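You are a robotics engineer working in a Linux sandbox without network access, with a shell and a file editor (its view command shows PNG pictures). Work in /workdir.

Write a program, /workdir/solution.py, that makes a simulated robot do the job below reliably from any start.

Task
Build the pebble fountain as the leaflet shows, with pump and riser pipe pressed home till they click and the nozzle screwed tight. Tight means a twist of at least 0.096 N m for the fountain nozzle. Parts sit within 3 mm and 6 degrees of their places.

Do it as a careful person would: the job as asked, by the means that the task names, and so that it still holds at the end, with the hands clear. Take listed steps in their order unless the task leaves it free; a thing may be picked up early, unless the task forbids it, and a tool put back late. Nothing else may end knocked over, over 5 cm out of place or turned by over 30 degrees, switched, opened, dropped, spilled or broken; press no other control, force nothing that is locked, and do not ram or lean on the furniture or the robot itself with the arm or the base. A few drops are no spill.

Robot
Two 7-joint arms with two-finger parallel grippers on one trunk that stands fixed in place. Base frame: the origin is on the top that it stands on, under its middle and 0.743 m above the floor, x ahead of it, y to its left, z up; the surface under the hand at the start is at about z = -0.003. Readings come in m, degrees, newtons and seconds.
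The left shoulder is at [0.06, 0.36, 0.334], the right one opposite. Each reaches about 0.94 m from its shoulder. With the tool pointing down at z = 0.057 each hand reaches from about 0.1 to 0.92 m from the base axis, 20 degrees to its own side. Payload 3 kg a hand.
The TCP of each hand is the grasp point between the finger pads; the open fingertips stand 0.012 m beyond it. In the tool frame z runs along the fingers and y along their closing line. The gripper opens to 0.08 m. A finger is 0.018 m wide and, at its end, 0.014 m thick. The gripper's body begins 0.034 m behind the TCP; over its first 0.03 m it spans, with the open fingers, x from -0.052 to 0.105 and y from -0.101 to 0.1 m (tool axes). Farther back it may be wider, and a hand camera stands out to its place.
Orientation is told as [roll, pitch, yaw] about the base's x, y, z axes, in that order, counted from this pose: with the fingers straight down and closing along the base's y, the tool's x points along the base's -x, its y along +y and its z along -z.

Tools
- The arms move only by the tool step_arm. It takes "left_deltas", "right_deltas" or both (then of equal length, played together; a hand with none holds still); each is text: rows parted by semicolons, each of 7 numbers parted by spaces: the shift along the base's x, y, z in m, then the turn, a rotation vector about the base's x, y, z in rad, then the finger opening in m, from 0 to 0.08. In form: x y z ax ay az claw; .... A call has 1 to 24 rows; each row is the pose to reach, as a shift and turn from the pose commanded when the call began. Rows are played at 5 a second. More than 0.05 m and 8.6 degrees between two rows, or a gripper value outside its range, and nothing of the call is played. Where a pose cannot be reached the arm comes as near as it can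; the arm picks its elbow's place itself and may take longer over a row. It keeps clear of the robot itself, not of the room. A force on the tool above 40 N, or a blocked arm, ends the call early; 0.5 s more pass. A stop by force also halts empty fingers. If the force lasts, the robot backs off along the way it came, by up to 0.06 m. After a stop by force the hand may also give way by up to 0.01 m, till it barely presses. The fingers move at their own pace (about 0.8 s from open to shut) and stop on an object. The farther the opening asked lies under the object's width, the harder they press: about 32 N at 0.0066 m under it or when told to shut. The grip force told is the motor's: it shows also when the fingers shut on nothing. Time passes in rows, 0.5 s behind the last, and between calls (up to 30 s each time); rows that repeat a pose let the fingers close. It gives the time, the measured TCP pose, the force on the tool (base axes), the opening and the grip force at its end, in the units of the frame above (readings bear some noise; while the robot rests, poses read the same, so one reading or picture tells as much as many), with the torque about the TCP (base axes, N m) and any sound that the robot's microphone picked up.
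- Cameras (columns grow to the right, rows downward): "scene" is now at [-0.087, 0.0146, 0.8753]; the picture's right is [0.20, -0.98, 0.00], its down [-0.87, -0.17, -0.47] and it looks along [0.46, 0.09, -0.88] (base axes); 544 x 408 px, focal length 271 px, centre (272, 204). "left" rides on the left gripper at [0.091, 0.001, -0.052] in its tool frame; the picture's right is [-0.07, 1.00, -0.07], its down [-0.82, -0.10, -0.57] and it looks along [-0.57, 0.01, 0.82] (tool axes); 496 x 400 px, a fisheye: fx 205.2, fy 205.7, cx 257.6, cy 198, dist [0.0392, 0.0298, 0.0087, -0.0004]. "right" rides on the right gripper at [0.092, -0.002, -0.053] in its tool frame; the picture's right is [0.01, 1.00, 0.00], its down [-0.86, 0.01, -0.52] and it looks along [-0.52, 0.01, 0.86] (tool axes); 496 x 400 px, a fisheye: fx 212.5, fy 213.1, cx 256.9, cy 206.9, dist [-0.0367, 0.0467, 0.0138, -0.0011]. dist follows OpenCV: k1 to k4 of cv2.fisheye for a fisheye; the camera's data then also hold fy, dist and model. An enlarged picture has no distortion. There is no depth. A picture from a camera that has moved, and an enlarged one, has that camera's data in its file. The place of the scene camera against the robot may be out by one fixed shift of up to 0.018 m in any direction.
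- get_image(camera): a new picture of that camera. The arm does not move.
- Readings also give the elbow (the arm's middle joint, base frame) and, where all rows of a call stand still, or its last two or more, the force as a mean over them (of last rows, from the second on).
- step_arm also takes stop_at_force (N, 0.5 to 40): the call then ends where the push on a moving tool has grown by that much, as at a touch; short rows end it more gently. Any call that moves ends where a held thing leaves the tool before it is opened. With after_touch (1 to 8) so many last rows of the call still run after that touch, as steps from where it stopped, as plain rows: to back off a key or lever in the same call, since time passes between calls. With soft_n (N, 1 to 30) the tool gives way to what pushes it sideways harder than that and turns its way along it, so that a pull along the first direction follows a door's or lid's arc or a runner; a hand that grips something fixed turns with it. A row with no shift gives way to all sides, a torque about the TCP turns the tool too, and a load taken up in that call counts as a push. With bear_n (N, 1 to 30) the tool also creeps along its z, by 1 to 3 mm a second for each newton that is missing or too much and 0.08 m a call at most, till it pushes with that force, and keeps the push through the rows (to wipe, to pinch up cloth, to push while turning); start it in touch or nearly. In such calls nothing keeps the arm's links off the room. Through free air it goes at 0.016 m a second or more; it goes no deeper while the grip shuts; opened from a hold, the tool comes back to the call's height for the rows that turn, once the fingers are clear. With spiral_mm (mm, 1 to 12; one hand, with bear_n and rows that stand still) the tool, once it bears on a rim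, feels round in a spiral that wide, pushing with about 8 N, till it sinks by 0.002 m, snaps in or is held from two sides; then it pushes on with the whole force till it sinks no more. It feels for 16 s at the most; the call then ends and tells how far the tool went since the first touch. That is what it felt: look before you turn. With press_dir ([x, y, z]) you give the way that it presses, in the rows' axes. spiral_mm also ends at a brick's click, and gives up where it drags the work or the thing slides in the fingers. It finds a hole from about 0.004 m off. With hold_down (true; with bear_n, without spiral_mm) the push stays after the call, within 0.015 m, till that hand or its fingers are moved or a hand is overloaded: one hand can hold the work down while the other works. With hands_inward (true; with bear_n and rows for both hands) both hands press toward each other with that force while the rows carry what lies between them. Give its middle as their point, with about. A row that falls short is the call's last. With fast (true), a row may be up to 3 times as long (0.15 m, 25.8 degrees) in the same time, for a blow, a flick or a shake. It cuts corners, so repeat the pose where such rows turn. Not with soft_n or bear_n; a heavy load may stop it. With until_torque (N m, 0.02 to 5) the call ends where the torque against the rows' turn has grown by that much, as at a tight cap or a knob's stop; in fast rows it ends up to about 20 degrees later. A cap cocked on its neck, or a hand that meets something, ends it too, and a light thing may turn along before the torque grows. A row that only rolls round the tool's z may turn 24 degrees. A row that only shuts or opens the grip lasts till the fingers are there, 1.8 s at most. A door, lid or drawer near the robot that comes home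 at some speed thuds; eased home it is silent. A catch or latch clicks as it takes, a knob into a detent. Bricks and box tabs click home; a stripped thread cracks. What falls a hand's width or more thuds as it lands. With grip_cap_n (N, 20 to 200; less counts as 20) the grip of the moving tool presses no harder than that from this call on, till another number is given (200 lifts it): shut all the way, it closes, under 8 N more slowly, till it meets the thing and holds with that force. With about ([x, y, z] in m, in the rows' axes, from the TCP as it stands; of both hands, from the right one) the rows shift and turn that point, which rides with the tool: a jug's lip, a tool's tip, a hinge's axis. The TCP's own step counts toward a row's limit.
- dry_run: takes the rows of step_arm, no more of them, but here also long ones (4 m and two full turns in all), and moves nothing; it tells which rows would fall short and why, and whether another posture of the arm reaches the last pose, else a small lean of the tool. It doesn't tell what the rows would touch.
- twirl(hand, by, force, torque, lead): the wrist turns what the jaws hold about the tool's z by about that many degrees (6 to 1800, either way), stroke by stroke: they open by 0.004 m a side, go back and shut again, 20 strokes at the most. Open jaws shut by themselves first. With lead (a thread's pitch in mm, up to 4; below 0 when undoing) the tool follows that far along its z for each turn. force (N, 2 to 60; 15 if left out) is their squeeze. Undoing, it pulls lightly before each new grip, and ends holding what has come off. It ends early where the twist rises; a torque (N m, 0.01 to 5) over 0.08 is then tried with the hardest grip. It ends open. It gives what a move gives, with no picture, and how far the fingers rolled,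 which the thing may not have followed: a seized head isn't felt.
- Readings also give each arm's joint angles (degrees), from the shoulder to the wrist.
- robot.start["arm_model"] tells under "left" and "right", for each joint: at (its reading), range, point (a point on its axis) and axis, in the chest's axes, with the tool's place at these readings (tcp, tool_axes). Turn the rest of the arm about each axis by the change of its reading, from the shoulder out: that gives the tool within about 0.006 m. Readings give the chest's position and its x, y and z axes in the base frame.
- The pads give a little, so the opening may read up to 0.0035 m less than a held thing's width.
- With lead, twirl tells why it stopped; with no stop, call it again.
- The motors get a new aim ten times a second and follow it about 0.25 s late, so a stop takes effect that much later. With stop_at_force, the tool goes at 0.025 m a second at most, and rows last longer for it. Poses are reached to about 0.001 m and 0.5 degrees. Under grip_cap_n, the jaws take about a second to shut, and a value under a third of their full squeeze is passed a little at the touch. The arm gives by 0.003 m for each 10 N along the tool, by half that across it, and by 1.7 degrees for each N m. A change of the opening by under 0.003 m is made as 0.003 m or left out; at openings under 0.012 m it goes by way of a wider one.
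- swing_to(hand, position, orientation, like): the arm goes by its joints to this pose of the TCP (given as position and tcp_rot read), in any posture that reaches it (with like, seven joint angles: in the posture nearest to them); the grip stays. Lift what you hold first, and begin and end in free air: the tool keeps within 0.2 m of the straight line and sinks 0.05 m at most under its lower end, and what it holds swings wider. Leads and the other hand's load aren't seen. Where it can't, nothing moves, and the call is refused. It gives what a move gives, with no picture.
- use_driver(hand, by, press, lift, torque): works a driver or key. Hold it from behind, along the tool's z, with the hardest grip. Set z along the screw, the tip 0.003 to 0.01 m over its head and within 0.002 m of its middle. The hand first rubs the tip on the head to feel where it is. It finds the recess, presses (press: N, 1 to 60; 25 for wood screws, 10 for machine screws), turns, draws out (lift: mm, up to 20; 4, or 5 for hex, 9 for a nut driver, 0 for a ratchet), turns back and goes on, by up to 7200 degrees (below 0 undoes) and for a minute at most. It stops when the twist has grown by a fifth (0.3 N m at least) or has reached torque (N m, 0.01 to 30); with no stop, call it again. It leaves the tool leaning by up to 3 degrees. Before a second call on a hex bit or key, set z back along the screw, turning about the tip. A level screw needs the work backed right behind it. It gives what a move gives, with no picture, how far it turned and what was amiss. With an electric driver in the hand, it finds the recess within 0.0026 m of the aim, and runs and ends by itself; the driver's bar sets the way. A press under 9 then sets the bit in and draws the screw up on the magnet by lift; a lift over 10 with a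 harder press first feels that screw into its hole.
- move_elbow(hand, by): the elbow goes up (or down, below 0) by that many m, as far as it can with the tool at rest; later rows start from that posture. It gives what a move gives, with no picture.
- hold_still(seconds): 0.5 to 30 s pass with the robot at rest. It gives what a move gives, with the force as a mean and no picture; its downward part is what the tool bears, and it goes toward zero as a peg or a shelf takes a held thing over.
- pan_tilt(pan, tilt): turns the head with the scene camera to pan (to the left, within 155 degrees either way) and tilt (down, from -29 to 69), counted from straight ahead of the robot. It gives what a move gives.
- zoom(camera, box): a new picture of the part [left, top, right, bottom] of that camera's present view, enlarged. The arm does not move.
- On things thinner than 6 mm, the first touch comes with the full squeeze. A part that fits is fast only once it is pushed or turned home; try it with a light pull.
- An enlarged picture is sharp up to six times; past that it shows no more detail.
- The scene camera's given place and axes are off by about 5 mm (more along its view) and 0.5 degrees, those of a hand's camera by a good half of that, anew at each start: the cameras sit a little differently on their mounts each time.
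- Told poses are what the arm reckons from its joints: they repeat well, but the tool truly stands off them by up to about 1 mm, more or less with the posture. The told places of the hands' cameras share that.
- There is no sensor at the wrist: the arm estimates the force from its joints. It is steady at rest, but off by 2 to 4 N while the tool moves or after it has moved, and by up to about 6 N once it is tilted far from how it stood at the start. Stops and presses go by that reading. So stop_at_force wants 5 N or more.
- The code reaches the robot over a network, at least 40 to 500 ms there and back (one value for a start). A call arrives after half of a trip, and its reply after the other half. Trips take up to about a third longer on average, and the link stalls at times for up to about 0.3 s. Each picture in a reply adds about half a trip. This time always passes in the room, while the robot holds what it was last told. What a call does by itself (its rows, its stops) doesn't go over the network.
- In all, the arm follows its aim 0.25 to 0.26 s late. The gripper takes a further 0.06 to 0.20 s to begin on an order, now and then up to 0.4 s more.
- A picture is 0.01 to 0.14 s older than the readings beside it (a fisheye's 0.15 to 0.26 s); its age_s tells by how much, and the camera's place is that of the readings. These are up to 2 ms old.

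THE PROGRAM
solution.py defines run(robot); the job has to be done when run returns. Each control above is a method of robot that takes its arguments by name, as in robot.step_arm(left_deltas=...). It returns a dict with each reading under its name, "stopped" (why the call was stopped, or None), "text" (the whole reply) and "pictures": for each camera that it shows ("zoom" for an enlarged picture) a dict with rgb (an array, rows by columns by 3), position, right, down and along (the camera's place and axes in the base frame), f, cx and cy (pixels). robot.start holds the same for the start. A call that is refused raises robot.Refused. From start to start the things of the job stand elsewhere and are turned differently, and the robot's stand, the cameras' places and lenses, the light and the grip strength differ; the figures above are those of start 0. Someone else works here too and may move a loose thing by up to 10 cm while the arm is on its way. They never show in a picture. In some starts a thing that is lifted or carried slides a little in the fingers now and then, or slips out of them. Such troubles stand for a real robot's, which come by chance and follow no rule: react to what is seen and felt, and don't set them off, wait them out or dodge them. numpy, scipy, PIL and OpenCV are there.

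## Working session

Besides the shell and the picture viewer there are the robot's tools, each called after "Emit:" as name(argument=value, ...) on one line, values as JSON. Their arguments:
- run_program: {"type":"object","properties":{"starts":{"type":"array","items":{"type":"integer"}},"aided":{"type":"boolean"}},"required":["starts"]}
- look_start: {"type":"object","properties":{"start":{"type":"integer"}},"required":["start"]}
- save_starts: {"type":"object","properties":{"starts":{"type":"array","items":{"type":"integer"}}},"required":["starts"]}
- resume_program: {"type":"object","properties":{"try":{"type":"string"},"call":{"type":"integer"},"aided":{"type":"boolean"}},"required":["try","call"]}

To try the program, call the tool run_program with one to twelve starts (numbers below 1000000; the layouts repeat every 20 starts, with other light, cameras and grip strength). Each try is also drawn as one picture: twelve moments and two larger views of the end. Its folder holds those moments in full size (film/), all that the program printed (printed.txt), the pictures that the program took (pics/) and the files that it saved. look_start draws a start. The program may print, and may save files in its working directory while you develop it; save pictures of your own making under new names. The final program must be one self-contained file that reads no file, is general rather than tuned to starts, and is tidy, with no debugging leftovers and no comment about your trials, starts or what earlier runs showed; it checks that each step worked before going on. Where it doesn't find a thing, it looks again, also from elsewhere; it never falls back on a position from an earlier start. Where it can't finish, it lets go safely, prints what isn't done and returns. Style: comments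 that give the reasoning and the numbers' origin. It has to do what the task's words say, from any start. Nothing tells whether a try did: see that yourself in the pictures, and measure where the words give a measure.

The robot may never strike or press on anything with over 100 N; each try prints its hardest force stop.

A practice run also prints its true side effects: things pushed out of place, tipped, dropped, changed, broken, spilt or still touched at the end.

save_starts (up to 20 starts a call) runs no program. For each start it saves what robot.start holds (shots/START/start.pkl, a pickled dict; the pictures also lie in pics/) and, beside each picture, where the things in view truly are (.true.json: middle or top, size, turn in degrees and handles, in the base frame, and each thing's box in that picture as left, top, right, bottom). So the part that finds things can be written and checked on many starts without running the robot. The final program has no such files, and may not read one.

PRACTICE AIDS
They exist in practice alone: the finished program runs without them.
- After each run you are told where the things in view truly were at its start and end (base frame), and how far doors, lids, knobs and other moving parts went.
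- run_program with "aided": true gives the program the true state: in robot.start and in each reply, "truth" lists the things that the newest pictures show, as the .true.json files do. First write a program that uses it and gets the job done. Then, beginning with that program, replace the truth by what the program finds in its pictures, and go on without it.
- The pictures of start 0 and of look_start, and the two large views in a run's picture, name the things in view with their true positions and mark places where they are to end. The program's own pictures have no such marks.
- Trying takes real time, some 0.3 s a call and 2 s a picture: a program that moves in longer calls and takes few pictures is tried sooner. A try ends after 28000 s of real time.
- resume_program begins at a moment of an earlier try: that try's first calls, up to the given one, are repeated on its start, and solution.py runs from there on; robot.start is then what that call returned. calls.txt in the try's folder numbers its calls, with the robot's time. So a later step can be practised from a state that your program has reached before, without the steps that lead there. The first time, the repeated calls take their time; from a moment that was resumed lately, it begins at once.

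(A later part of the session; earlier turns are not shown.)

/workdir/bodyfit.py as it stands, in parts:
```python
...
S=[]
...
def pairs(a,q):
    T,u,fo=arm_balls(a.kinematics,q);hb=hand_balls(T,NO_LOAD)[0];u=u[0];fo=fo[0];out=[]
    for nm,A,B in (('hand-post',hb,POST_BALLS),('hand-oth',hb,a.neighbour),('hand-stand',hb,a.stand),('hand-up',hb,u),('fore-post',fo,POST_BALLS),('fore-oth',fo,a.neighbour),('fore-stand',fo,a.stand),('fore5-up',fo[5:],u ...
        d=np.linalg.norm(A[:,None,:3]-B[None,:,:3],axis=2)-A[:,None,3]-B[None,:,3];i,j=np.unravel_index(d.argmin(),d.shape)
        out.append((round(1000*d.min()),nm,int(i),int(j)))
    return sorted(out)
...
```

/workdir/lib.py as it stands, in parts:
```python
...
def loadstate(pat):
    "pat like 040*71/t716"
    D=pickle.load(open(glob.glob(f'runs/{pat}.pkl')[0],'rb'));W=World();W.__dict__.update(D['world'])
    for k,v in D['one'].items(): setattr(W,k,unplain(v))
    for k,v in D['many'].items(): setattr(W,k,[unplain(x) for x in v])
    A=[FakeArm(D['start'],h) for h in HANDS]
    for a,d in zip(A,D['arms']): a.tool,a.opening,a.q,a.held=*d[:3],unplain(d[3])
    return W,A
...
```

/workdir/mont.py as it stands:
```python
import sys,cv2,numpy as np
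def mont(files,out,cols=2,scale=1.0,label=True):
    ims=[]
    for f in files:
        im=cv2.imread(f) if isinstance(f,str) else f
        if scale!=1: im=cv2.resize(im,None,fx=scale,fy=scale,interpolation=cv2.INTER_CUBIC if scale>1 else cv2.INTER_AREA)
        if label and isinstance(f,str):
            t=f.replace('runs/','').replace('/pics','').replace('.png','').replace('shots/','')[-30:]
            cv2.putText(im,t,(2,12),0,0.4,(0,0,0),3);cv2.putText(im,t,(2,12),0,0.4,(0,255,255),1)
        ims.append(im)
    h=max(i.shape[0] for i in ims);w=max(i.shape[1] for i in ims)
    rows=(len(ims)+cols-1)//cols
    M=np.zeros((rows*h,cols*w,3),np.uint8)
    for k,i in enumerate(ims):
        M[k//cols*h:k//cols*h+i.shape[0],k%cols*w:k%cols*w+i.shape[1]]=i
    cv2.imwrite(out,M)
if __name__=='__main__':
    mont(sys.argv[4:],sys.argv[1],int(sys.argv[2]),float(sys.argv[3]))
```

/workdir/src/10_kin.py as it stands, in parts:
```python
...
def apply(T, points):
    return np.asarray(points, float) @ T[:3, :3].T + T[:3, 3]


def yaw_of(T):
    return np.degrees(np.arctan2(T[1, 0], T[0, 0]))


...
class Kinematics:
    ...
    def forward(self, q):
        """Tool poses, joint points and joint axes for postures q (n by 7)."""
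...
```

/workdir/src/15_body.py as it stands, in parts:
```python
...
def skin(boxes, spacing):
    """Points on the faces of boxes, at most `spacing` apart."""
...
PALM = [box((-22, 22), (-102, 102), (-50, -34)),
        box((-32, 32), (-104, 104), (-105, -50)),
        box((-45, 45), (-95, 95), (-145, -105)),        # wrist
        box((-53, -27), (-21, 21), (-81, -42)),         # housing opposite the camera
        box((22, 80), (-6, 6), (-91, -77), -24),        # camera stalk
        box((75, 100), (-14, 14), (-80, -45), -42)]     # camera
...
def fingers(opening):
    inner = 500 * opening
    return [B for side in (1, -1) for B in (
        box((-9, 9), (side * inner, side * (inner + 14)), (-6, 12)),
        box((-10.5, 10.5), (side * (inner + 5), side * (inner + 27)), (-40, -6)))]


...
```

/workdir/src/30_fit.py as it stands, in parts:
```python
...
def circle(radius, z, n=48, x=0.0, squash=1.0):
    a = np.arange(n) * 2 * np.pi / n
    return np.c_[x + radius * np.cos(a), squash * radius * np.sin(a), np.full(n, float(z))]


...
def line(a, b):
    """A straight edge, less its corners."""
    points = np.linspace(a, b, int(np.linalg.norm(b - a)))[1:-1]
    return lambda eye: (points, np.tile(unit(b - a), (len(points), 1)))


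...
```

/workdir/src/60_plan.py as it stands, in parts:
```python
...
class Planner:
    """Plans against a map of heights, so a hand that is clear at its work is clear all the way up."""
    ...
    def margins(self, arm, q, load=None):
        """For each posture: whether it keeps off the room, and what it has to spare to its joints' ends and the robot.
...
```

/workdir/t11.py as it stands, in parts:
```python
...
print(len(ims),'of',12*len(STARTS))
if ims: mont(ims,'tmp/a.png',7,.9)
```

```bash
cd /workdir && cat e5.py body.py bodyfit.py | cut -c1-260; cat > tmp/y.py <<'E'
from lib import *
import re
np.set_printoptions(precision=0)
for f in sorted(glob.glob('runs/046*/log.txt')):
    L=open(f).read().split('\n')
    for a,b in zip(L,L[1:]):
        if 'out of reach' in b and b[0]=='!':
            n=a.split()[0];W,A=loadstate(f[5:-8]+'/t'+n);arm=A['right' in b];T=arm.tool
            out=[]
            for B in (fingers(arm.opening),PALM[:3],PALM[3:]):
                P=apply(T,skin(B,.004));d=np.hypot(P[:,0]-.06,abs(P[:,1])-.36);out.append('%.0f@%.0f'%(1000*d.min(),1000*P[d.argmin(),2]))
            print(f[14:17],arm.hand[0],1000*T[:3,3],'lean %.0f'%(np.degrees(np.arcsin(T[2,0]))),'yaw %.0f'%yaw_of(T),*out,1000*Planner(W,A).margins(arm,arm.q)[1][0],arm.q)
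E
./py tmp/y.py
```

```text
import json,time,pickle
def run(robot):
    t0=time.time();job=Job(robot)
    for _ in range(3):
        try: job.survey();break
        except Trouble as t: print(t)
    W=job.world;rng=np.random.default_rng(int(1e4*abs(W.basin.place[1])));OUT=[];bad=0
    start={k:v for k,v in robot.start.items() if k!='pictures'}
    def nearest(arm,q):
        T,u,fo=arm_balls(arm.kinematics,q);hb=hand_balls(T,NO_LOAD)[0];u=u[0];fo=fo[0];out=[]
        for n,(A,B) in enumerate(((hb,POST_BALLS),(hb,arm.neighbour),(hb,arm.stand),(hb,u),(fo,POST_BALLS),(fo,arm.neighbour),(fo,arm.stand),(fo[5:],u[:2]))):
            d=np.linalg.norm(A[:,None,:3]-B[None,:,:3],axis=2)-A[:,None,3]-B[None,:,3];i,j=np.unravel_index(d.argmin(),d.shape)
            out.append((d.min(),n,unit(B[j,:3]-A[i,:3])))
        return min(out,key=first)
    n=0
    while time.time()-t0<1500:
        arm=job.arms[n//12%2];pl=job.planner();want=rng.choice([0,1,1,1,2,2,3,4,5,6,7]);st=None
        for _ in range(150):
            c=[0,0] if want in(0,4) else arm.neighbour[2,:2] if want in(1,5) else arm.stand[2,:2]
            a=rng.uniform(-2,2);r=rng.uniform(.07,.3);lean=rng.choice([0,0,10,-10,20,-20,30,-30,45,45])
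            T=pose([c[0]+r*np.cos(a),c[1]+r*np.sin(a),W.table+rng.choice([.022,.022,.04,.1])],tool_axes(rng.uniform(0,360),lean))
            if pl.lift_needed(T,.08)>0: continue
            s=pl.station(arm,T,.01)
            if not s: continue
            g,k,d=nearest(arm,arm.kinematics.follow(s.postures[0],-s.rise*UP))
            d=unit(d*[1,1,0])
            if k==want and (.02 if k==0 else .036)<g<.055 and all(pl.lift_needed(shifted(T,d*x),o)==0 for x in(.02,.04,.06) for o in (.03,.08)): st=s;break
        if not st: continue
        n+=1;arm.opening=rng.choice([.03,.03,.08])
        try:
            arm.visit(pl,st);arm.move(T)
        except Trouble as t: bad+=1;continue
        free=arm.q;d=unit(nearest(arm,arm.q)[2]*[1,1,0])
        arm.glide(shifted(T,.068*d),.003,stop_at_force=10)
        why=[v for k,v in job.rig.readings.items() if 'reach' in k]
        OUT.append((arm.hand,free,arm.q,arm.width,[a.q for a in job.arms],why,job.rig.readings['stopped']))
        pickle.dump((start,OUT),open('body.pkl','wb'))
        arm.glide(T,.01);arm.failures.clear()
    print(len(OUT),bad)
exec(open('lib.py').read())
import re
for lg in sorted(glob.glob('runs/0[3-9]*/log.txt')):
  L=open(lg).read().split('\n')
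  for i,l in enumerate(L):
    if l.startswith('!!') and "would meet" in L[i-1]:
        n=L[i-1].split()[0];f=lg.replace('log.txt',f't{n}.pkl')
        try: D=pickle.load(open(f,'rb'))
        except Exception: continue
        h='left' if "'left" in L[i-1] else 'right';a=FakeArm(D['start'],h);q=D['arms'][h=='right'][2]
        T,u,fo=arm_balls(a.kinematics,q);hb=hand_balls(T,NO_LOAD);out=[]
        for nm,A in (('hand',hb),('upper',u),('fore',fo)):
            for nb,B in (('post',POST_BALLS),('other',a.neighbour),('stand',a.stand),('upper',u[0])):
                if nm=='upper' and nb in('stand','upper'): continue
                AA=A[0][5:] if (nm,nb)==('fore','upper') else A[0]
                d=np.linalg.norm(AA[:,None,:3]-B[None,:,:3],axis=2)-AA[:,None,3]-B[None,:,3];k=np.unravel_index(d.argmin(),d.shape)
                out.append((round(1000*d.min()),nm,int(k[0]),nb,int(k[1]),AA[k[0],:3].round(2).tolist()))
        print(f[5:],h,q,sorted(out)[:2])
from lib import *
from collections import defaultdict
S=[]
for f in glob.glob('runs/042*/body.pkl'):
    start,OUT=pickle.load(open(f,'rb'));A={h:FakeArm(start,h) for h in HANDS}
    for h,free,q,w,qs,why,stopped in OUT:
        if stopped and __name__=='__main__': print(f[5:16],h,stopped[:90],A[h].kinematics.forward(q)[0][0,:3,3])
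        why=why[0] if why else ''
        S.append((A[h],q,w,'body' if 'body' in why else 'other' if 'other' in why else 'self' if 'meet' in why else ''))
        S.append((A[h],free,w,''))
def pairs(a,q):
    T,u,fo=arm_balls(a.kinematics,q);hb=hand_balls(T,NO_LOAD)[0];u=u[0];fo=fo[0];out=[]
    for nm,A,B in (('hand-post',hb,POST_BALLS),('hand-oth',hb,a.neighbour),('hand-stand',hb,a.stand),('hand-up',hb,u),('fore-post',fo,POST_BALLS),('fore-oth',fo,a.neighbour),('fore-stand',fo,a.stand),('fore5-up',fo[5:],u[:2]),('up-post',u,POST_BALLS)):
        d=np.linalg.norm(A[:,None,:3]-B[None,:,:3],axis=2)-A[:,None,3]-B[None,:,3];i,j=np.unravel_index(d.argmin(),d.shape)
        out.append((round(1000*d.min()),nm,int(i),int(j)))
    return sorted(out)
if __name__=='__main__':
    R=defaultdict(lambda:([],[]))
    for a,q,w,why in S:
        P=pairs(a,q)
        if why: R[P[0][1:]][0].append(P[0][0])
        for p in P[bool(why):]: R[p[1:]][1].append(p[0])
    for k in sorted(R):
        if R[k][0] or min(R[k][1])<20: print(*k,sorted(R[k][0]),'free',min(R[k][1],default=''))
102 l [ 179. -297.   51.] lean 45 yaw -180 107@49 128@90 100@140 [387.  11. -14. 459. 403. 183. 357. 137. 212.] [53. 56. 22. 82. 26. 64. 54.]
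102 l [ 177. -295.   50.] lean 45 yaw -120 104@48 123@90 100@139 [228.  22. -14. 416. 403. 181. 243.  84. 154.] [ 30.  60.  51. 116.  21.  -5.  92.]
102 l [ 178. -296.   49.] lean 45 yaw -150 122@47 143@89 104@139 [458.   8. -15. 432. 410. 190. 281. 161. 171.] [ 47.  49.  29. 102.  43.  36.  60.]
102 l [ 177. -296.   95.] lean -20 yaw 45 116@86 115@153 94@152 [516.  -2. -10. 448. 413. 195. 272. 122. 176.] [ 43.  43.  36. 108. -14.  27. -54.]
102 l [ 178. -298.   95.] lean -20 yaw -0 108@87 106@153 93@152 [285.  -8. -10. 457. 397. 175. 284. 181. 205.] [ 28.  66.  62.  92. -42.  60. -84.]
104 r [ 21. 198. 111.] lean 20 yaw 131 124@120 89@169 123@211 [214.  15.  -6. 340. 301. 188. 134.  -9.  50.] [  28.   42.   57.  130.  -57.   21. -184.]
111 r [ 76. 240.  90.] lean -30 yaw -70 105@84 116@149 94@153 [266.  24. -10. 363. 352. 198. 174.  41.  85.] [ 49.  38.  28. 123. -72.  -2.  31.]
111 l [ 77. 240.  47.] lean 52 yaw 110 104@47 132@86 99@140 [ 17. 262. 336. -16.  67.  62.  49.  34.  47.] [ 49.  12.  23. 168.  -2.  52.   6.]
111 r [ 78. 239.  45.] lean 52 yaw 115 103@45 131@84 100@138 [246.  30. -14. 335. 355. 199. 211.   9.  48.] [ 58.  39.  28. 118. 135.  21.   7.]
111 r [ 77. 240.  88.] lean -30 yaw -90 107@83 118@148 96@152 [374.   6.  -9. 351. 360. 199. 183.  60.  64.] [  43.   39.   37.  120. -102.   12.   78.]
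111 r [ 76. 239.  90.] lean -30 yaw -70 106@85 117@150 95@153 [206.  25.  -9. 362. 359. 204. 208. -12.  84.] [ 57.  33.  31. 132.  15.  -8. -44.]
111 l [ 76. 239.  47.] lean 52 yaw 90 106@46 135@85 101@139 [ 41. 250. 341. -15.  52.  57.  -2.  -8.  52.] [-18. -30. 122. 166.  34.  61. -29.]
111 l [ 77. 239.  48.] lean 52 yaw 110 105@47 133@86 100@140 [ 19. 262. 335. -15.  75.  63.  67.  27.  46.] [ 63.  12.  12. 168.   2.  52.   3.]
111 r [ 82. 238.  99.] lean 52 yaw 115 105@99 133@138 101@192 [292.   9.  -7. 339. 332. 205. 192.   8.  67.] [ 55.  32.  32. 121. 131.  18.  14.]
118 l [ 154. -218.   97.] lean 45 yaw 169 119@109 93@137 147@187 [556.  -7.  -2. 393. 391. 199. 309. 119. 152.] [ 62.  39.  10. 100.  34.  70.  40.]
118 l [ 154. -220.   96.] lean 45 yaw 170 118@108 92@135 145@185 [535.  -2.  -2. 395. 392. 197. 309. 149. 153.] [ 52.  42.  21. 100.  26.  67.  44.]
```

```bash
cd /workdir && cat > stand.py <<'E'
from bodyfit import *
for f in sorted(glob.glob('runs/0[4-9]*/log.txt')):
    L=open(f).read().split('\n')
    for a,b in zip(L,L[1:]):
        if 'out of reach' in b and b[0]=='!' and 'body' in a:
            try: W,A=loadstate(f[5:-8]+'/t'+a.split()[0])
            except Exception: continue
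            arm=A['right' in b];S.append((arm,arm.q,arm.opening,'body'))
if __name__=='__main__':
  im=np.full((760,1300,3),255,np.uint8);n=0
  for a,q,w,why in S:
    P=pairs(a,q)[0]
    if why!='body' or P[1] not in('hand-oth','hand-stand') or P[3]>5: continue
    T=a.kinematics.forward(q)[0][0];n+=1
    for k,B in enumerate((fingers(w),PALM[:3],PALM[3:4],PALM[5:])):
        X=apply(T,skin(B,.004));d=np.hypot(X[:,0]-.06,abs(X[:,1])-.36);i=d.argmin();ang=abs(np.degrees(np.arctan2(abs(X[i,1])-.36,X[i,0]-.06)))
        if d[i]<.13: cv2.circle(im,(int(k*320+(d[i]-.07)*5000),int(750-X[i,2]*3000)),4,(255,0,0) if ang<45 else (0,160,0) if ang<90 else (0,0,255),-1)
  for k in range(4):
    for r in range(70,131,10): x=k*320+(r-70)*5;cv2.line(im,(x,0),(x,760),(200,200,200));cv2.putText(im,str(r),(x,12),0,.4,0)
  for z in range(0,250,20): cv2.line(im,(0,750-3*z),(1300,750-3*z),(220,220,220));cv2.putText(im,str(z),(0,750-3*z),0,.4,0)
  cv2.imwrite('tmp/a.png',im);print(n)
E
./py stand.py
```

```text
231
```

View /workdir/tmp/a.png

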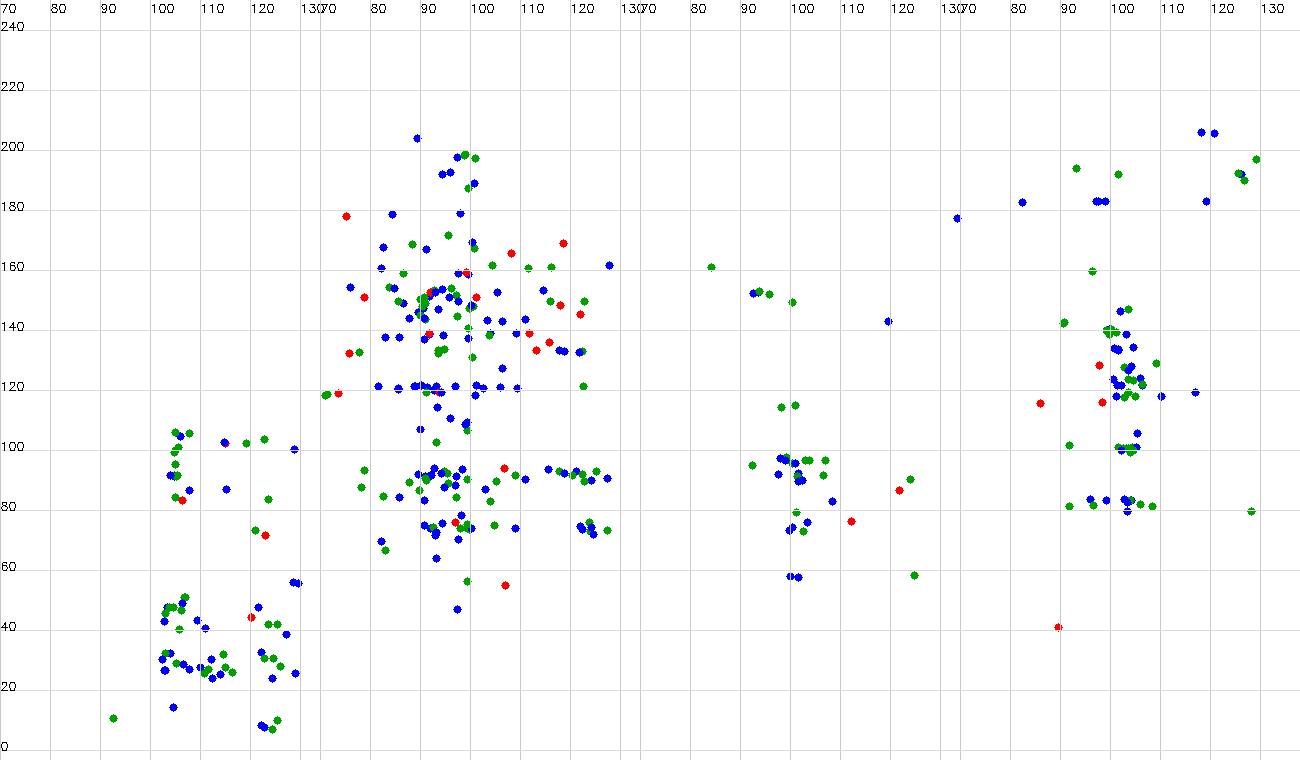

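```bash
cd /workdir && wc -l src/*.py && cat src/15_body.py
```

```text
   195 src/10_kin.py
    99 src/15_body.py
   101 src/20_cam.py
   176 src/30_fit.py
   123 src/40_parts.py
   207 src/50_find.py
   290 src/55_world.py
   357 src/60_plan.py
   213 src/70_arm.py
   551 src/80_job.py
  2312 total


# ---------------------------------------------------------------- the robot's body

def box(x, y, z, pitch=0.0):
    """A box from its spans in mm, pitched about its middle: the map from the cube [-1, 1]^3 to metres."""
    spans = np.array([x, y, z]) / 1000
    return pose(spans.mean(1), turn([0, 1, 0], pitch) * np.ptp(spans, axis=1) / 2)


def skin(boxes, spacing):
    """Points on the faces of boxes, at most `spacing` apart."""
    found = []
    for B in boxes:
        counts = np.ceil(2 * np.linalg.norm(B[:3, :3], axis=0) / spacing).astype(int) + 1
        grid = np.stack(np.meshgrid(*(np.linspace(-1, 1, n) for n in counts)), -1).reshape(-1, 3)
        found.append(apply(B, grid[abs(grid).max(1) == 1]))
    return np.concatenate(found)


# The gripper in its tool frame: the data sheet's figures, refined on pictures of the hand.
PALM = [box((-22, 22), (-102, 102), (-50, -34)),
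        box((-32, 32), (-104, 104), (-105, -50)),
        box((-45, 45), (-95, 95), (-145, -105)),        # wrist
        box((-53, -27), (-21, 21), (-81, -42)),         # housing opposite the camera
        box((22, 80), (-6, 6), (-91, -77), -24),        # camera stalk
        box((75, 100), (-14, 14), (-80, -45), -42)]     # camera
SIGHT = pose(rotation=turn([0, 1, 0], -58))  # the tool's frame, turned so that z runs from the camera to the pads
FINGER_TIP, FINGER_HALF_WIDTH, WIDEST = 0.012, 0.009, 0.08


def fingers(opening):
    inner = 500 * opening
    return [B for side in (1, -1) for B in (
        box((-9, 9), (side * inner, side * (inner + 14)), (-6, 12)),
        box((-10.5, 10.5), (side * (inner + 5), side * (inner + 27)), (-40, -6)))]


def balls(centres, radius):
    """Spheres as rows of x, y, z and radius; `centres` lists arrays of equal shape."""
    centres = np.stack(centres, -2)
    return np.concatenate([centres, np.full(centres.shape[:-1] + (1,), radius)], -1)


HAND_BALLS = np.r_[balls([np.array([0, y, -0.07]) for y in np.linspace(-0.075, 0.075, 5)], 0.042),
                   balls([np.array([0, y, -0.125]) for y in (-0.05, 0, 0.05)], 0.048),
                   balls([np.array([x, 0, -0.065]) for x in (-0.035, 0.055, 0.087)], 0.033),
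                   balls([np.array([0, y, -0.008]) for y in (-0.045, 0.045)], 0.028)]
# The post that carries the head: its foot, the plate on it and the pole, which leans back.
POST_BALLS = np.r_[balls([np.array([0, 0, z]) for z in (0.01, 0.04)], 0.052),
                   balls([np.array([x, 0, 0.09]) for x in (-0.06, -0.015, 0.03)], 0.034),
                   balls(list(np.linspace([0, 0, 0.12], [-0.17, 0, 0.85], 20)), 0.03),
                   balls([np.array([-0.12, 0, 0.88])], 0.1)]
# Circles (x, y, radius) round the flat plates on which the arms and the post stand.
ROBOT_FEET = ((0.02, 0.36, 0.22), (0.02, -0.36, 0.22), (-0.02, 0, 0.13))


def stand_balls(shoulder):
    """The part of an arm that never moves, from the table up to the shoulder."""
    return np.r_[shoulder[:2], 0, 0] + np.array([
        [-0.005, 0, 0.03, 0.075], [-0.07, 0, 0.03, 0.085], [0.006, 0, 0.09, 0.063], [0, 0, 0.145, 0.066],
        [0, 0, 0.21, 0.06], [0, 0, 0.27, 0.073]])


def arm_balls(kinematics, q):
    """For postures q: the tool poses, and spheres round the upper arm and the forearm."""
    T, points, axes = kinematics.forward(q)
    p, a = np.swapaxes(points, 0, 1), np.swapaxes(axes, 0, 1)
    back = a[4] * np.sign(np.sum(a[4] * (p[3] - p[4]), 1, keepdims=True))
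    upper = [balls([p[1] + s * a[1] for s in (-0.06, 0.06)], 0.068),
             balls([p[1] + s * (p[2] - p[1]) for s in (0.25, 0.45, 0.65, 0.85)], 0.067)]
    fore = [balls([p[3] + s * a[3] for s in (-0.05, 0.05)] + [p[4] + s * back for s in (0.2, 0.26, 0.32)], 0.062),
            balls([p[4] + s * back + t * a[5] for s in (0, 0.07, 0.14) for t in (-0.075, 0.075)], 0.05),
            balls([p[4]] + [p[6] - s * T[:, :3, 2] for s in (0.02, 0.07, 0.12)], 0.052)]
    return T, np.concatenate(upper, 1), np.concatenate(fore, 1)


def hand_balls(tools, load, grow=0.0):
    """Spheres round the hand and its load, for each of several tool poses."""
    spheres = np.tile(np.r_[HAND_BALLS, load] + [0, 0, 0, grow], (len(tools), 1, 1))
    spheres[..., :3] = carried(tools, spheres[..., :3])
    return spheres


def carried(tools, points):
    """Tool-frame points under each of several tool poses."""
    return points @ transposed(tools[:, :3, :3]) + tools[:, None, :3, 3]


def gap(these, those):
    """The least distance between two sets of spheres, for each posture."""
    a, b = these[..., :3], those[..., :3]
    squared = np.sum(a * a, -1)[..., :, None] + np.sum(b * b, -1)[..., None, :] - 2 * a @ transposed(b)
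    return (np.sqrt(abs(squared)) - these[..., :, None, 3] - those[..., None, :, 3]).min((-1, -2))


def cubes(spheres):
    """Boxes that hide about as much as the spheres do."""
    return [pose(ball[:3], 0.85 * ball[3] * np.eye(3)) for ball in spheres]
```

```bash
cd /workdir && cat src/60_plan.py
```

```text
# ---------------------------------------------------------------- planning

PARKED = np.array([-35.0, -35, 0, 130, 0, 85, 0])  # folded up and swung outward, for either arm
AT_EASE = np.array([0.0, 20, 0, 120, 0, 60, -45])
HOVER = 0.09    # m above its work from where a hand takes its first look
PLAY = 0.004    # m between a part and each open finger
KEEP_OFF, SQUEEZE = 0.036, 0.018  # m: the robot stops so far from its own body, or up to so much nearer
MOST_FALL = 0.015  # m that a part may be let fall on the mat, if the hand can go no lower
EASY = 6        # what a move costs that is made in postures with little strain
NO_LOAD = np.zeros((0, 4))
YAWS = np.arange(0, 360, 15)
ANY_LEAN = (0, 10, -10, 20, -20, 30, -30, 45, 52, 60)  # beyond these, the camera or the housing meets the table
RIGHTING = (60, 75, 45, 90, -60, -75, -45)     # against the axis of a part that lies, so 90 is an upright hand

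# Where a hand works: the tool's pose, the height above it at which swings end, and the postures up there.
Station = namedtuple("Station", "arm tool rise postures strain")
# Taking a part at a station and bringing it to a goal: through the air, or dragged along the ground.
Move = namedtuple("Move", "cost part take goal dragged")


@lru_cache(maxsize=None)
def hand_skin(opening_mm):
    """Points on the hand, and the room (m) to be left under each: only the fingers feel a touch."""
    palm, pads = skin(PALM, 0.008), skin(fingers(opening_mm / 1000), 0.005)
    return np.r_[palm, pads], np.r_[np.full(len(palm), 0.003), np.zeros(len(pads))]


def look_up(heights, step, points):
    cell = np.clip(np.rint((points[..., :2] - MAP_FROM) / step), 0, np.array(heights.shape) - 1).astype(int)
    return heights[cell[..., 0], cell[..., 1]]


def stamp(heights, cloud, margin):
    hull = cv2.convexHull(np.float32(cloud[:, :2]))
    grown = (hull + circle(margin, 0, 12)[:, :2] - MAP_FROM).reshape(-1, 2)
    corners = cv2.convexHull(np.int32(16 * grown[:, ::-1] / FINE))
    cv2.fillConvexPoly(heights, corners, cloud[:, 2].max() + 0.0005, shift=4)


def load_balls(part, tool):
    """Spheres round a held part, in the tool's frame."""
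    points = apply(inverse(tool), skin(part.boxes(), 0.02))
    return balls(list(0.025 * np.unique(np.rint(points / 0.025), axis=0)), 0.02)


def tips_height(tool):
    return apply(tool, rectangle(FINGER_HALF_WIDTH, 0, FINGER_TIP))[:, 2].min()


def width_across(part, tool):
    """How wide the part is where the fingers close on it."""
    cloud = np.concatenate([solid for solid in part.solids() if solid[:, 2].max() > tips_height(tool)]) - tool[:3, 3]
    contour = along_loop(cloud[cv2.convexHull(np.float32(1000 * cloud[:, :2]), returnPoints=False)[:, 0]], 100, UP)[0]
    closing = tool[:3, 1]
    return np.ptp(contour[abs(contour @ np.cross(closing, UP)) < FINGER_HALF_WIDTH + 0.002] @ closing)


def opening_for(part, tool):
    return max(0.028, width_across(part, tool) + 2 * PLAY)


def grip_on(part, yaw, lean):
    """The tool's pose with the fingers' lowest edge at the part's grip height, beside its middle."""
    a = np.radians(abs(lean))
    height = part.kind.grip * part.scale / 1000 + FINGER_TIP * np.cos(a) + FINGER_HALF_WIDTH * np.sin(a)
    # 3 mm toward the wrist at full lean: that centres the pads' lowest corners, and the pipe passes the palm.
    return part.T @ upright([0, 0, 0], yaw) @ pose([0.003 * lean / 45, 0, height], tool_axes(0, lean))


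def equivalents(thing):
    """All poses in which a part looks as it does in this one."""
    return [thing.T @ upright([0, 0, 0], yaw) for yaw in YAWS if yaw % (thing.kind.period or 1) == 0]


def ends_of(thing):
    """A part that lies as the upright sort, with each end that may count as its top."""
    return [thing.at(T).whole for T in equivalents(thing)]


class Planner:
    """Plans against a map of heights, so a hand that is clear at its work is clear all the way up."""

    def __init__(self, world, arms, leave_out=None, berth=0.01):
        self.world, self.arms = world, arms
        self.floors, self.known = {}, {}
        ratio = round(COARSE / FINE)
        rough = world.surroundings()
        rough = np.maximum(rough, cv2.dilate(rough * (rough > 0.05), disc(berth / COARSE)))
        self.heights = np.float32(world.table + look_up(rough, COARSE, map_cells(FINE, 0)))
        if leave_out and leave_out.kind.whole in world.fallen:
            # Low clutter round a fallen part is the part itself, or the wood on which it lies.
            around = np.full_like(self.heights, -1)
            stamp(around, np.concatenate(leave_out.solids()) + 0.03 * UP, 0.035)
            low = self.heights < around
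            self.heights[low] = np.minimum(self.heights[low], leave_out.place[2])
        if world.basin:
            stamp(self.heights, world.basin.solids()[0], 0.002)
            for hollow in HOLLOWS:
                stamp(self.heights, apply(world.basin.T, hollow * world.scale / 1000), 0)
        # Loose things have only been seen from afar, to about 5 mm.
        solids = [(solid[:, 2].max(), solid, margin)
                  for things, margin in ((world.built(), 0.0015), ([world.board] + world.loose, 0.004))
                  for thing in things if thing not in (None, leave_out) for solid in thing.solids()]
        for leaflet, share in product(world.leaflets, np.linspace(0, 1, 60)):  # a ramp, with its prop behind
            back, half, top = LEAFLET_FACE[3] * leaflet.scale / 1000
            stair = apply(leaflet.T, rectangle(back, half, share * top, (1 + share) * back))
            solids.append((stair[0, 2], stair, 0.004 + 0.008 * share))
        tops = np.full_like(self.heights, world.table)
        for _, solid, margin in sorted(solids, key=first):
            stamp(tops, solid, margin)
        self.heights = np.maximum(self.heights, tops)
        self.coarse = cv2.dilate(self.heights, np.ones((ratio, ratio), np.uint8))[::ratio, ::ratio]

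    def lift_needed(self, tool, opening):
        """How far the hand has to stay above this pose."""
        key = round(1000 * opening), tuple(np.round(tool, 4).ravel())
            points, room = hand_skin(key[0])
            points = apply(tool, points)
            self.known[key] = max(0.0, np.max(look_up(self.heights, FINE, points) + room - points[:, 2]))

    def passes(self, part):
        """Whether a carried part is 8 mm above all that is under it."""
        points = skin(part.boxes(), 0.008)
        return np.all(points[:, 2] > look_up(self.heights, FINE, points) + 0.008)

    def sunk(self, spheres):
        """How far each sphere of each posture would have to rise to keep about 15 mm off all on the map."""
        depths = -spheres[..., 2]
        sizes = np.rint((spheres[:1, :, 3].ravel() + 0.015) / COARSE).astype(int)
        for size in set(sizes):
            if size not in self.floors:
                steps = np.arange(-size, size + 1)
                bowl = COARSE * np.sqrt(np.maximum(size**2 - steps**2 - steps[:, None]**2, 0))
                self.floors[size] = ndimage.grey_dilation(self.coarse, footprint=disc(size), structure=bowl)
            depths[:, sizes == size] += look_up(self.floors[size], COARSE, spheres[:, sizes == size])
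        return depths

    def aloft(self, spheres):
        return np.all(self.sunk(spheres) < 0, 1)

    def margins(self, arm, q, load=None):
        """For each posture: whether it keeps off the room, and what it has to spare to its joints' ends and the robot.

        Without `load`, the hand may be down at its work."""
        T, upper, fore = arm_balls(arm.kinematics, q)
        hand = hand_balls(T, NO_LOAD if load is None else load)
        links = np.concatenate([upper, fore], 1)
        pairs = ((links, arm.neighbour), (hand, arm.neighbour), (hand, arm.stand), (hand, upper), (fore, arm.stand),
                 (fore[:, 5:], upper[:, :2]))
        # The robot goes right up to the post, whose spheres are generous at its foot, where only the hand comes.
        gaps = [gap(*pair) for pair in pairs] + [gap(links, POST_BALLS) + 0.006, gap(hand, POST_BALLS) + 0.026]
        spare = np.c_[(arm.kinematics.slack(q) - 4) / 100, np.column_stack(gaps) - KEEP_OFF]
        # The first two spheres are the shoulder, which only turns on the spot.
        return self.aloft(links[:, 2:]) & (load is None or self.aloft(hand)), spare

    def rise_needed(self, tool, least, load):
        """How far straight up the hand has to go before it may swing."""
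        spheres = hand_balls(tool[None], load, 0.01)
        over_all = self.world.table + TALLEST + spheres[..., 3] - spheres[..., 2]  # no height helps with the wall
        return max(least, np.minimum(self.sunk(spheres), over_all).max() + 0.005)

    def station(self, arm, tool, least=HOVER, load=NO_LOAD):
        """The postures from which this arm can go straight down to a pose; None if there are none."""
        key = arm, round(least, 3), len(load) > 0, tuple(np.round(tool, 3).ravel())
            kinematics, rise = arm.kinematics, self.rise_needed(tool, least, load)
            q = kinematics.postures(tool)
            strain = np.zeros(len(q))
            for lift, carrying in ((0, None), (rise / 2, None), (rise / 2, load)):
                q = np.nan_to_num(kinematics.follow(q, lift * UP), nan=999)
                clear, spare = self.margins(arm, q, carrying)
                squeezed = -spare.min(1, initial=0) / SQUEEZE
                clear &= squeezed < 1
                q = q[clear]
                strain = np.maximum(strain[clear], kinematics.strain(q, AT_EASE) + 10 * squeezed[clear])
            strain += np.minimum(abs(q - arm.q).max(1) / 40, 1) + abs(q - arm.q).sum(1) / 1000
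            strain += 8 * sum(np.allclose(tool[:2], T[:2], atol=[0.3] * 3 + [0.03]) for T in arm.failures)
            self.known[key] = Station(arm, tool, rise, q[np.argsort(strain)[:8]], strain.min()) if len(q) else None

    def can_sidestep(self, arm, tool, offset):
        """Whether the hand, which is straight above `tool`, can carry its part from there sideways."""
        down = arm.kinematics.follow(arm.q, (tool - arm.tool)[:3, 3])
        q = np.nan_to_num(np.r_[down, arm.kinematics.follow(np.nan_to_num(down), offset)], nan=999)
        clear, spare = self.margins(arm, q)
        return clear[1] and np.all(spare[1] >= np.minimum(spare[0], 0)) and all(
            self.lift_needed(shifted(T, -0.01 * UP), arm.width) == 0 and self.passes(arm.part(T))
            for T in (shifted(tool, share * offset) for share in (1, 0.67, 0.33)))

    def passable(self, arm, path, load):
        """Whether straight lines in joint space through some postures are clear, and nowhere tighter than their ends."""
        legs = [np.linspace(a, b, 2 + int(abs(b - a).max() / 2)) for a, b in zip(path, path[1:])]
        clear, spare = self.margins(arm, np.concatenate(legs), load)
        # An arm that already stands too near something in the room gets 10 degrees to come clear.
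        clear[:6] |= not clear[0]
        return clear.all() and np.all(spare > spare[[0, -1]].min(0, initial=0.003) - 0.003)

    def ways(self, arm, goals, load, rng, direct):
        """Paths to try: straight, then over the top, then along two trees that grow from both ends."""
        def moved(q, by):
            there = arm.kinematics.follow(q, by)[0]
            return there if np.isfinite(there).all() else q

        def nearest(tree, q):
            return min(tree, key=lambda branch: np.linalg.norm(branch[-1] - q))

        for goal, by in product(goals[:4 * direct], (0, 0.1, 0.2, 0.3)):
            yield [arm.q, moved(arm.q, by * UP), moved(goal, by * UP), goal]
        trees = [[arm.q]], [[goal] for goal in goals]
        for q in arm.trail[::-1]:  # the way by which it came may be the only way out
            if self.passable(arm, [trees[0][-1][-1], q], load):
                trees[0].append(trees[0][-1] + [q])
        for k in range(800):
            tree, other = trees[k % 2], trees[1 - k % 2]
            branch = tree[rng.integers(len(tree))]
            if rng.random() < 0.4:
                q = moved(branch[-1], rng.normal([0, 0, 0.04], 0.07))
            else:  # folded up, an arm has room to turn any way
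                folded = PARKED + np.r_[rng.uniform(-30, 110), rng.normal(0, 50 * rng.random(), 6)]
                branch = nearest(tree, folded) if rng.random() < 0.5 else branch
                q = branch[-1] + min(1, 1.3 * rng.random()) * (folded - branch[-1])
            clear, spare = self.margins(arm, q, load)
            root, tip = arm.kinematics.forward([branch[0], q])[0][:, 2, 3]
            if clear[0] and spare.min() > 0 and tip > min(root, 0.3) and self.passable(arm, [branch[-1], q], load):
                tree.append(branch + [q])
                yield (tree[-1] + nearest(other, q)[::-1])[::-1 if k % 2 else 1]

    def route(self, arm, goals, load, rng, direct):
        """Postures to pass from the present one to one of the goals."""
        for path in self.ways(arm, goals, load, rng, direct):
            if self.passable(arm, path, load):
                for skip in range(len(path) - 2, 0, -1):
                    if direct and self.passable(arm, [path[skip - 1], path[skip + 1]], load):
                        del path[skip]
                return path[1:]
        raise Trouble(f"the {arm.hand} arm finds no clear way")

    def takes(self, part, leans, step=15):
        """Stations for taking the part, `step` degrees apart, each with the fingers' opening and their load."""
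        kind = part.kind
        for lean, yaw, along in product(leans, range(0, 360, max(step, kind.grip_period)), kind.grip_shifts):
            grip = shifted(grip_on(part, yaw, lean), along * part.T[:3, 0] / 1000)
            # On a part that lies on its side, only some of them come from above with the fingers level.
            if abs(grip[2, 1]) > 0.06 or grip[2, 2] > -0.6:
                continue
            opening = opening_for(part, grip)
            higher = self.lift_needed(grip, opening)
            # A box that lies may be taken by its upper half; all else low down, or under its widest girth.
            if opening <= WIDEST and higher <= np.ptp(part.solids()[0][:, 2]) / (2 if kind in BOXES_DOWN else 4):
                grip = shifted(grip, higher * UP)
                load = load_balls(part, grip)
                for arm in self.arms:
                    station = self.station(arm, grip, self.rise_needed(grip, HOVER, load))
                    if station:
                        yield station._replace(strain=station.strain + 200 * higher + abs(along) / 30), opening, load

    def touches(self, spot, shifts):
        """Stations for resting the shut fingers on a spot, with room for some shifts from there."""
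        for lean, yaw in product((0, -25, 25, 45, 60), YAWS):
            tool = pose(spot, tool_axes(yaw, lean))
            tool = shifted(tool, (spot[2] - tips_height(tool)) * UP)
            if all(self.lift_needed(shifted(tool, by), 0) < 0.002 for by in shifts):
                yield from filter(None, (self.station(arm, tool) for arm in self.arms))

    def delivery(self, arm, tool, opening, load, most_drop=0.0, clearance=0.0):
        """The station for letting go of a part, as near above this pose as the hand fits."""
        drop = self.lift_needed(tool, opening)
        if drop > most_drop + 0.0005:
            return None
        station = self.station(arm, shifted(tool, drop * UP), clearance - drop + 0.05, load)
        return station and station._replace(strain=station.strain + 50 * drop)

    def transfer(self, part, goal, leans, step=15, **limits):
        """The easiest way for one hand to carry a part to a goal."""
        best, sources = None, [part] if part.kind is goal.kind else ends_of(part)
        for rank, lean in enumerate(leans):
            if best and best.cost < EASY + rank:  # easy enough: the later leans are second choices
                break
            for source in sources:
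                for (take, opening, load), T in product(self.takes(source, [lean], step), equivalents(goal)):
                    leave = self.delivery(take.arm, T @ inverse(source.T) @ take.tool, opening, load, **limits)
                    if leave and (not best or take.strain + leave.strain + rank < best.cost):
                        best = Move(take.strain + leave.strain + rank, part, take, goal, False)
        return best

    def laid_out(self, part, yaws):
        """The part put down on bare mat, turned in each of some ways; the roomiest and handiest places first."""
        cells = map_cells(COARSE, self.world.table)
        bare = (self.coarse < self.world.table + 0.001) & self.world.bare
        for x, y, radius in ROBOT_FEET:
            bare &= np.linalg.norm(cells[..., :2] - [x, y], axis=2) > radius
        room = COARSE * ndimage.distance_transform_edt(bare)
        merit = np.minimum(room, 0.11) - 0.12 * np.linalg.norm(cells[..., :2] - [0.4, 0], axis=2)
        merit[room < 0.02] = -np.inf
        while np.isfinite(merit.max()):
            spot = cells.reshape(-1, 3)[merit.argmax()]
            merit[np.linalg.norm(cells - spot, axis=2) < 0.1] = -np.inf
            for laid in (part.at(upright(spot, yaw)) for yaw in yaws):
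                if look_up(room, COARSE, skin(laid.boxes(), COARSE)).min() > 0:
                    yield laid

    def limits(self, seat):
        """How far the part may drop into its seat, and from how high above it has to come."""
        entry = max(thing.top for thing in [self.world.basin] + self.world.built() if thing.overlaps(seat))
        return dict(most_drop=seat.kind.drop / 1000, clearance=entry - seat.place[2])

    def fitting(self, part, seat):
        """A move that brings the part straight to its seat."""
        return self.transfer(part, seat, RIGHTING if part.kind.tipped else part.kind.leans, **self.limits(seat))

    def layings(self, part, seat):
        """Moves that lay the part out in the open, on its feet or as it lies, and turned to suit the next move."""
        ways = [(end, RIGHTING, 15, MOST_FALL) for end in ends_of(part) if part.kind.tipped]
        for source, leans, step, fall in ways + [(part, ANY_LEAN, 15, 0), (part, ANY_LEAN, 5, 0)]:
            turns = np.array([0, 90, 45, -45, -90, 135, -135, 180])[:source.kind.period // 45 or 1]
            most = 8 * len(turns) * any(self.takes(source, leans, step))
            for staged in islice(self.laid_out(source, yaw_of(seat.T) + turns), most):
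                later = self.fitting(staged, seat)
                if source.kind.tipped and not later:
                    later = self.transfer(staged, seat.at(staged.T), RIGHTING, most_drop=MOST_FALL)
                move = later and self.transfer(part, staged, leans, step, most_drop=fall + 0.002)
                if move:
                    yield move._replace(cost=move.cost + later.cost + EASY * (later.goal is not seat))

    def staging(self, part, seat):
        """The easiest of those moves; the longer it has looked, the less it asks."""
        best = None
        for count, move in enumerate(self.layings(part, seat)):
            best = min(best or move, move, key=first)
            if best.cost < 2 * EASY + 3 + count:
                break
        return best

    def dragging(self, part, seat):
        """A move that slides the part, under the shut fingers, to where a hand can take it with ease."""
        if part.kind is PIPE:  # it would topple
            return None
        underside = skin(part.boxes(), 0.004)
        for by in np.concatenate([circle(radius, 0, 16) for radius in (0.03, 0.06, 0.1, 0.15)]):
            shifts, goal = np.linspace(0 * by, by, 9), part.at(shifted(part.T, by))
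            uneven = np.mean(abs(look_up(self.heights, FINE, underside + shifts[:, None]) - part.place[2]) > 0.005, 1)
            if uneven.max() > uneven[0] or not any(take.strain < EASY for take, *_ in self.takes(goal, ANY_LEAN)):
                continue
            # The more the fingers lean, the sooner they slide off.
            rated = [(at.strain + 10 * (1 + at.tool[2, 2]), at) for at in self.touches(part.summit, shifts)]
            for cost, station in sorted(rated, key=first):
                ends = station.arm.kinematics.follow(station.postures, by - station.rise * UP)
                clear, spare = self.margins(station.arm, np.nan_to_num(ends, nan=999))
                postures = station.postures[clear & (spare.min(1) > -SQUEEZE / 2)]
                if len(postures):
                    cost += EASY * (2.5 + 3 * part.kind.tipped)  # for the moves still to come
                    return Move(cost, part, station._replace(postures=postures), goal, True)
        return None
```

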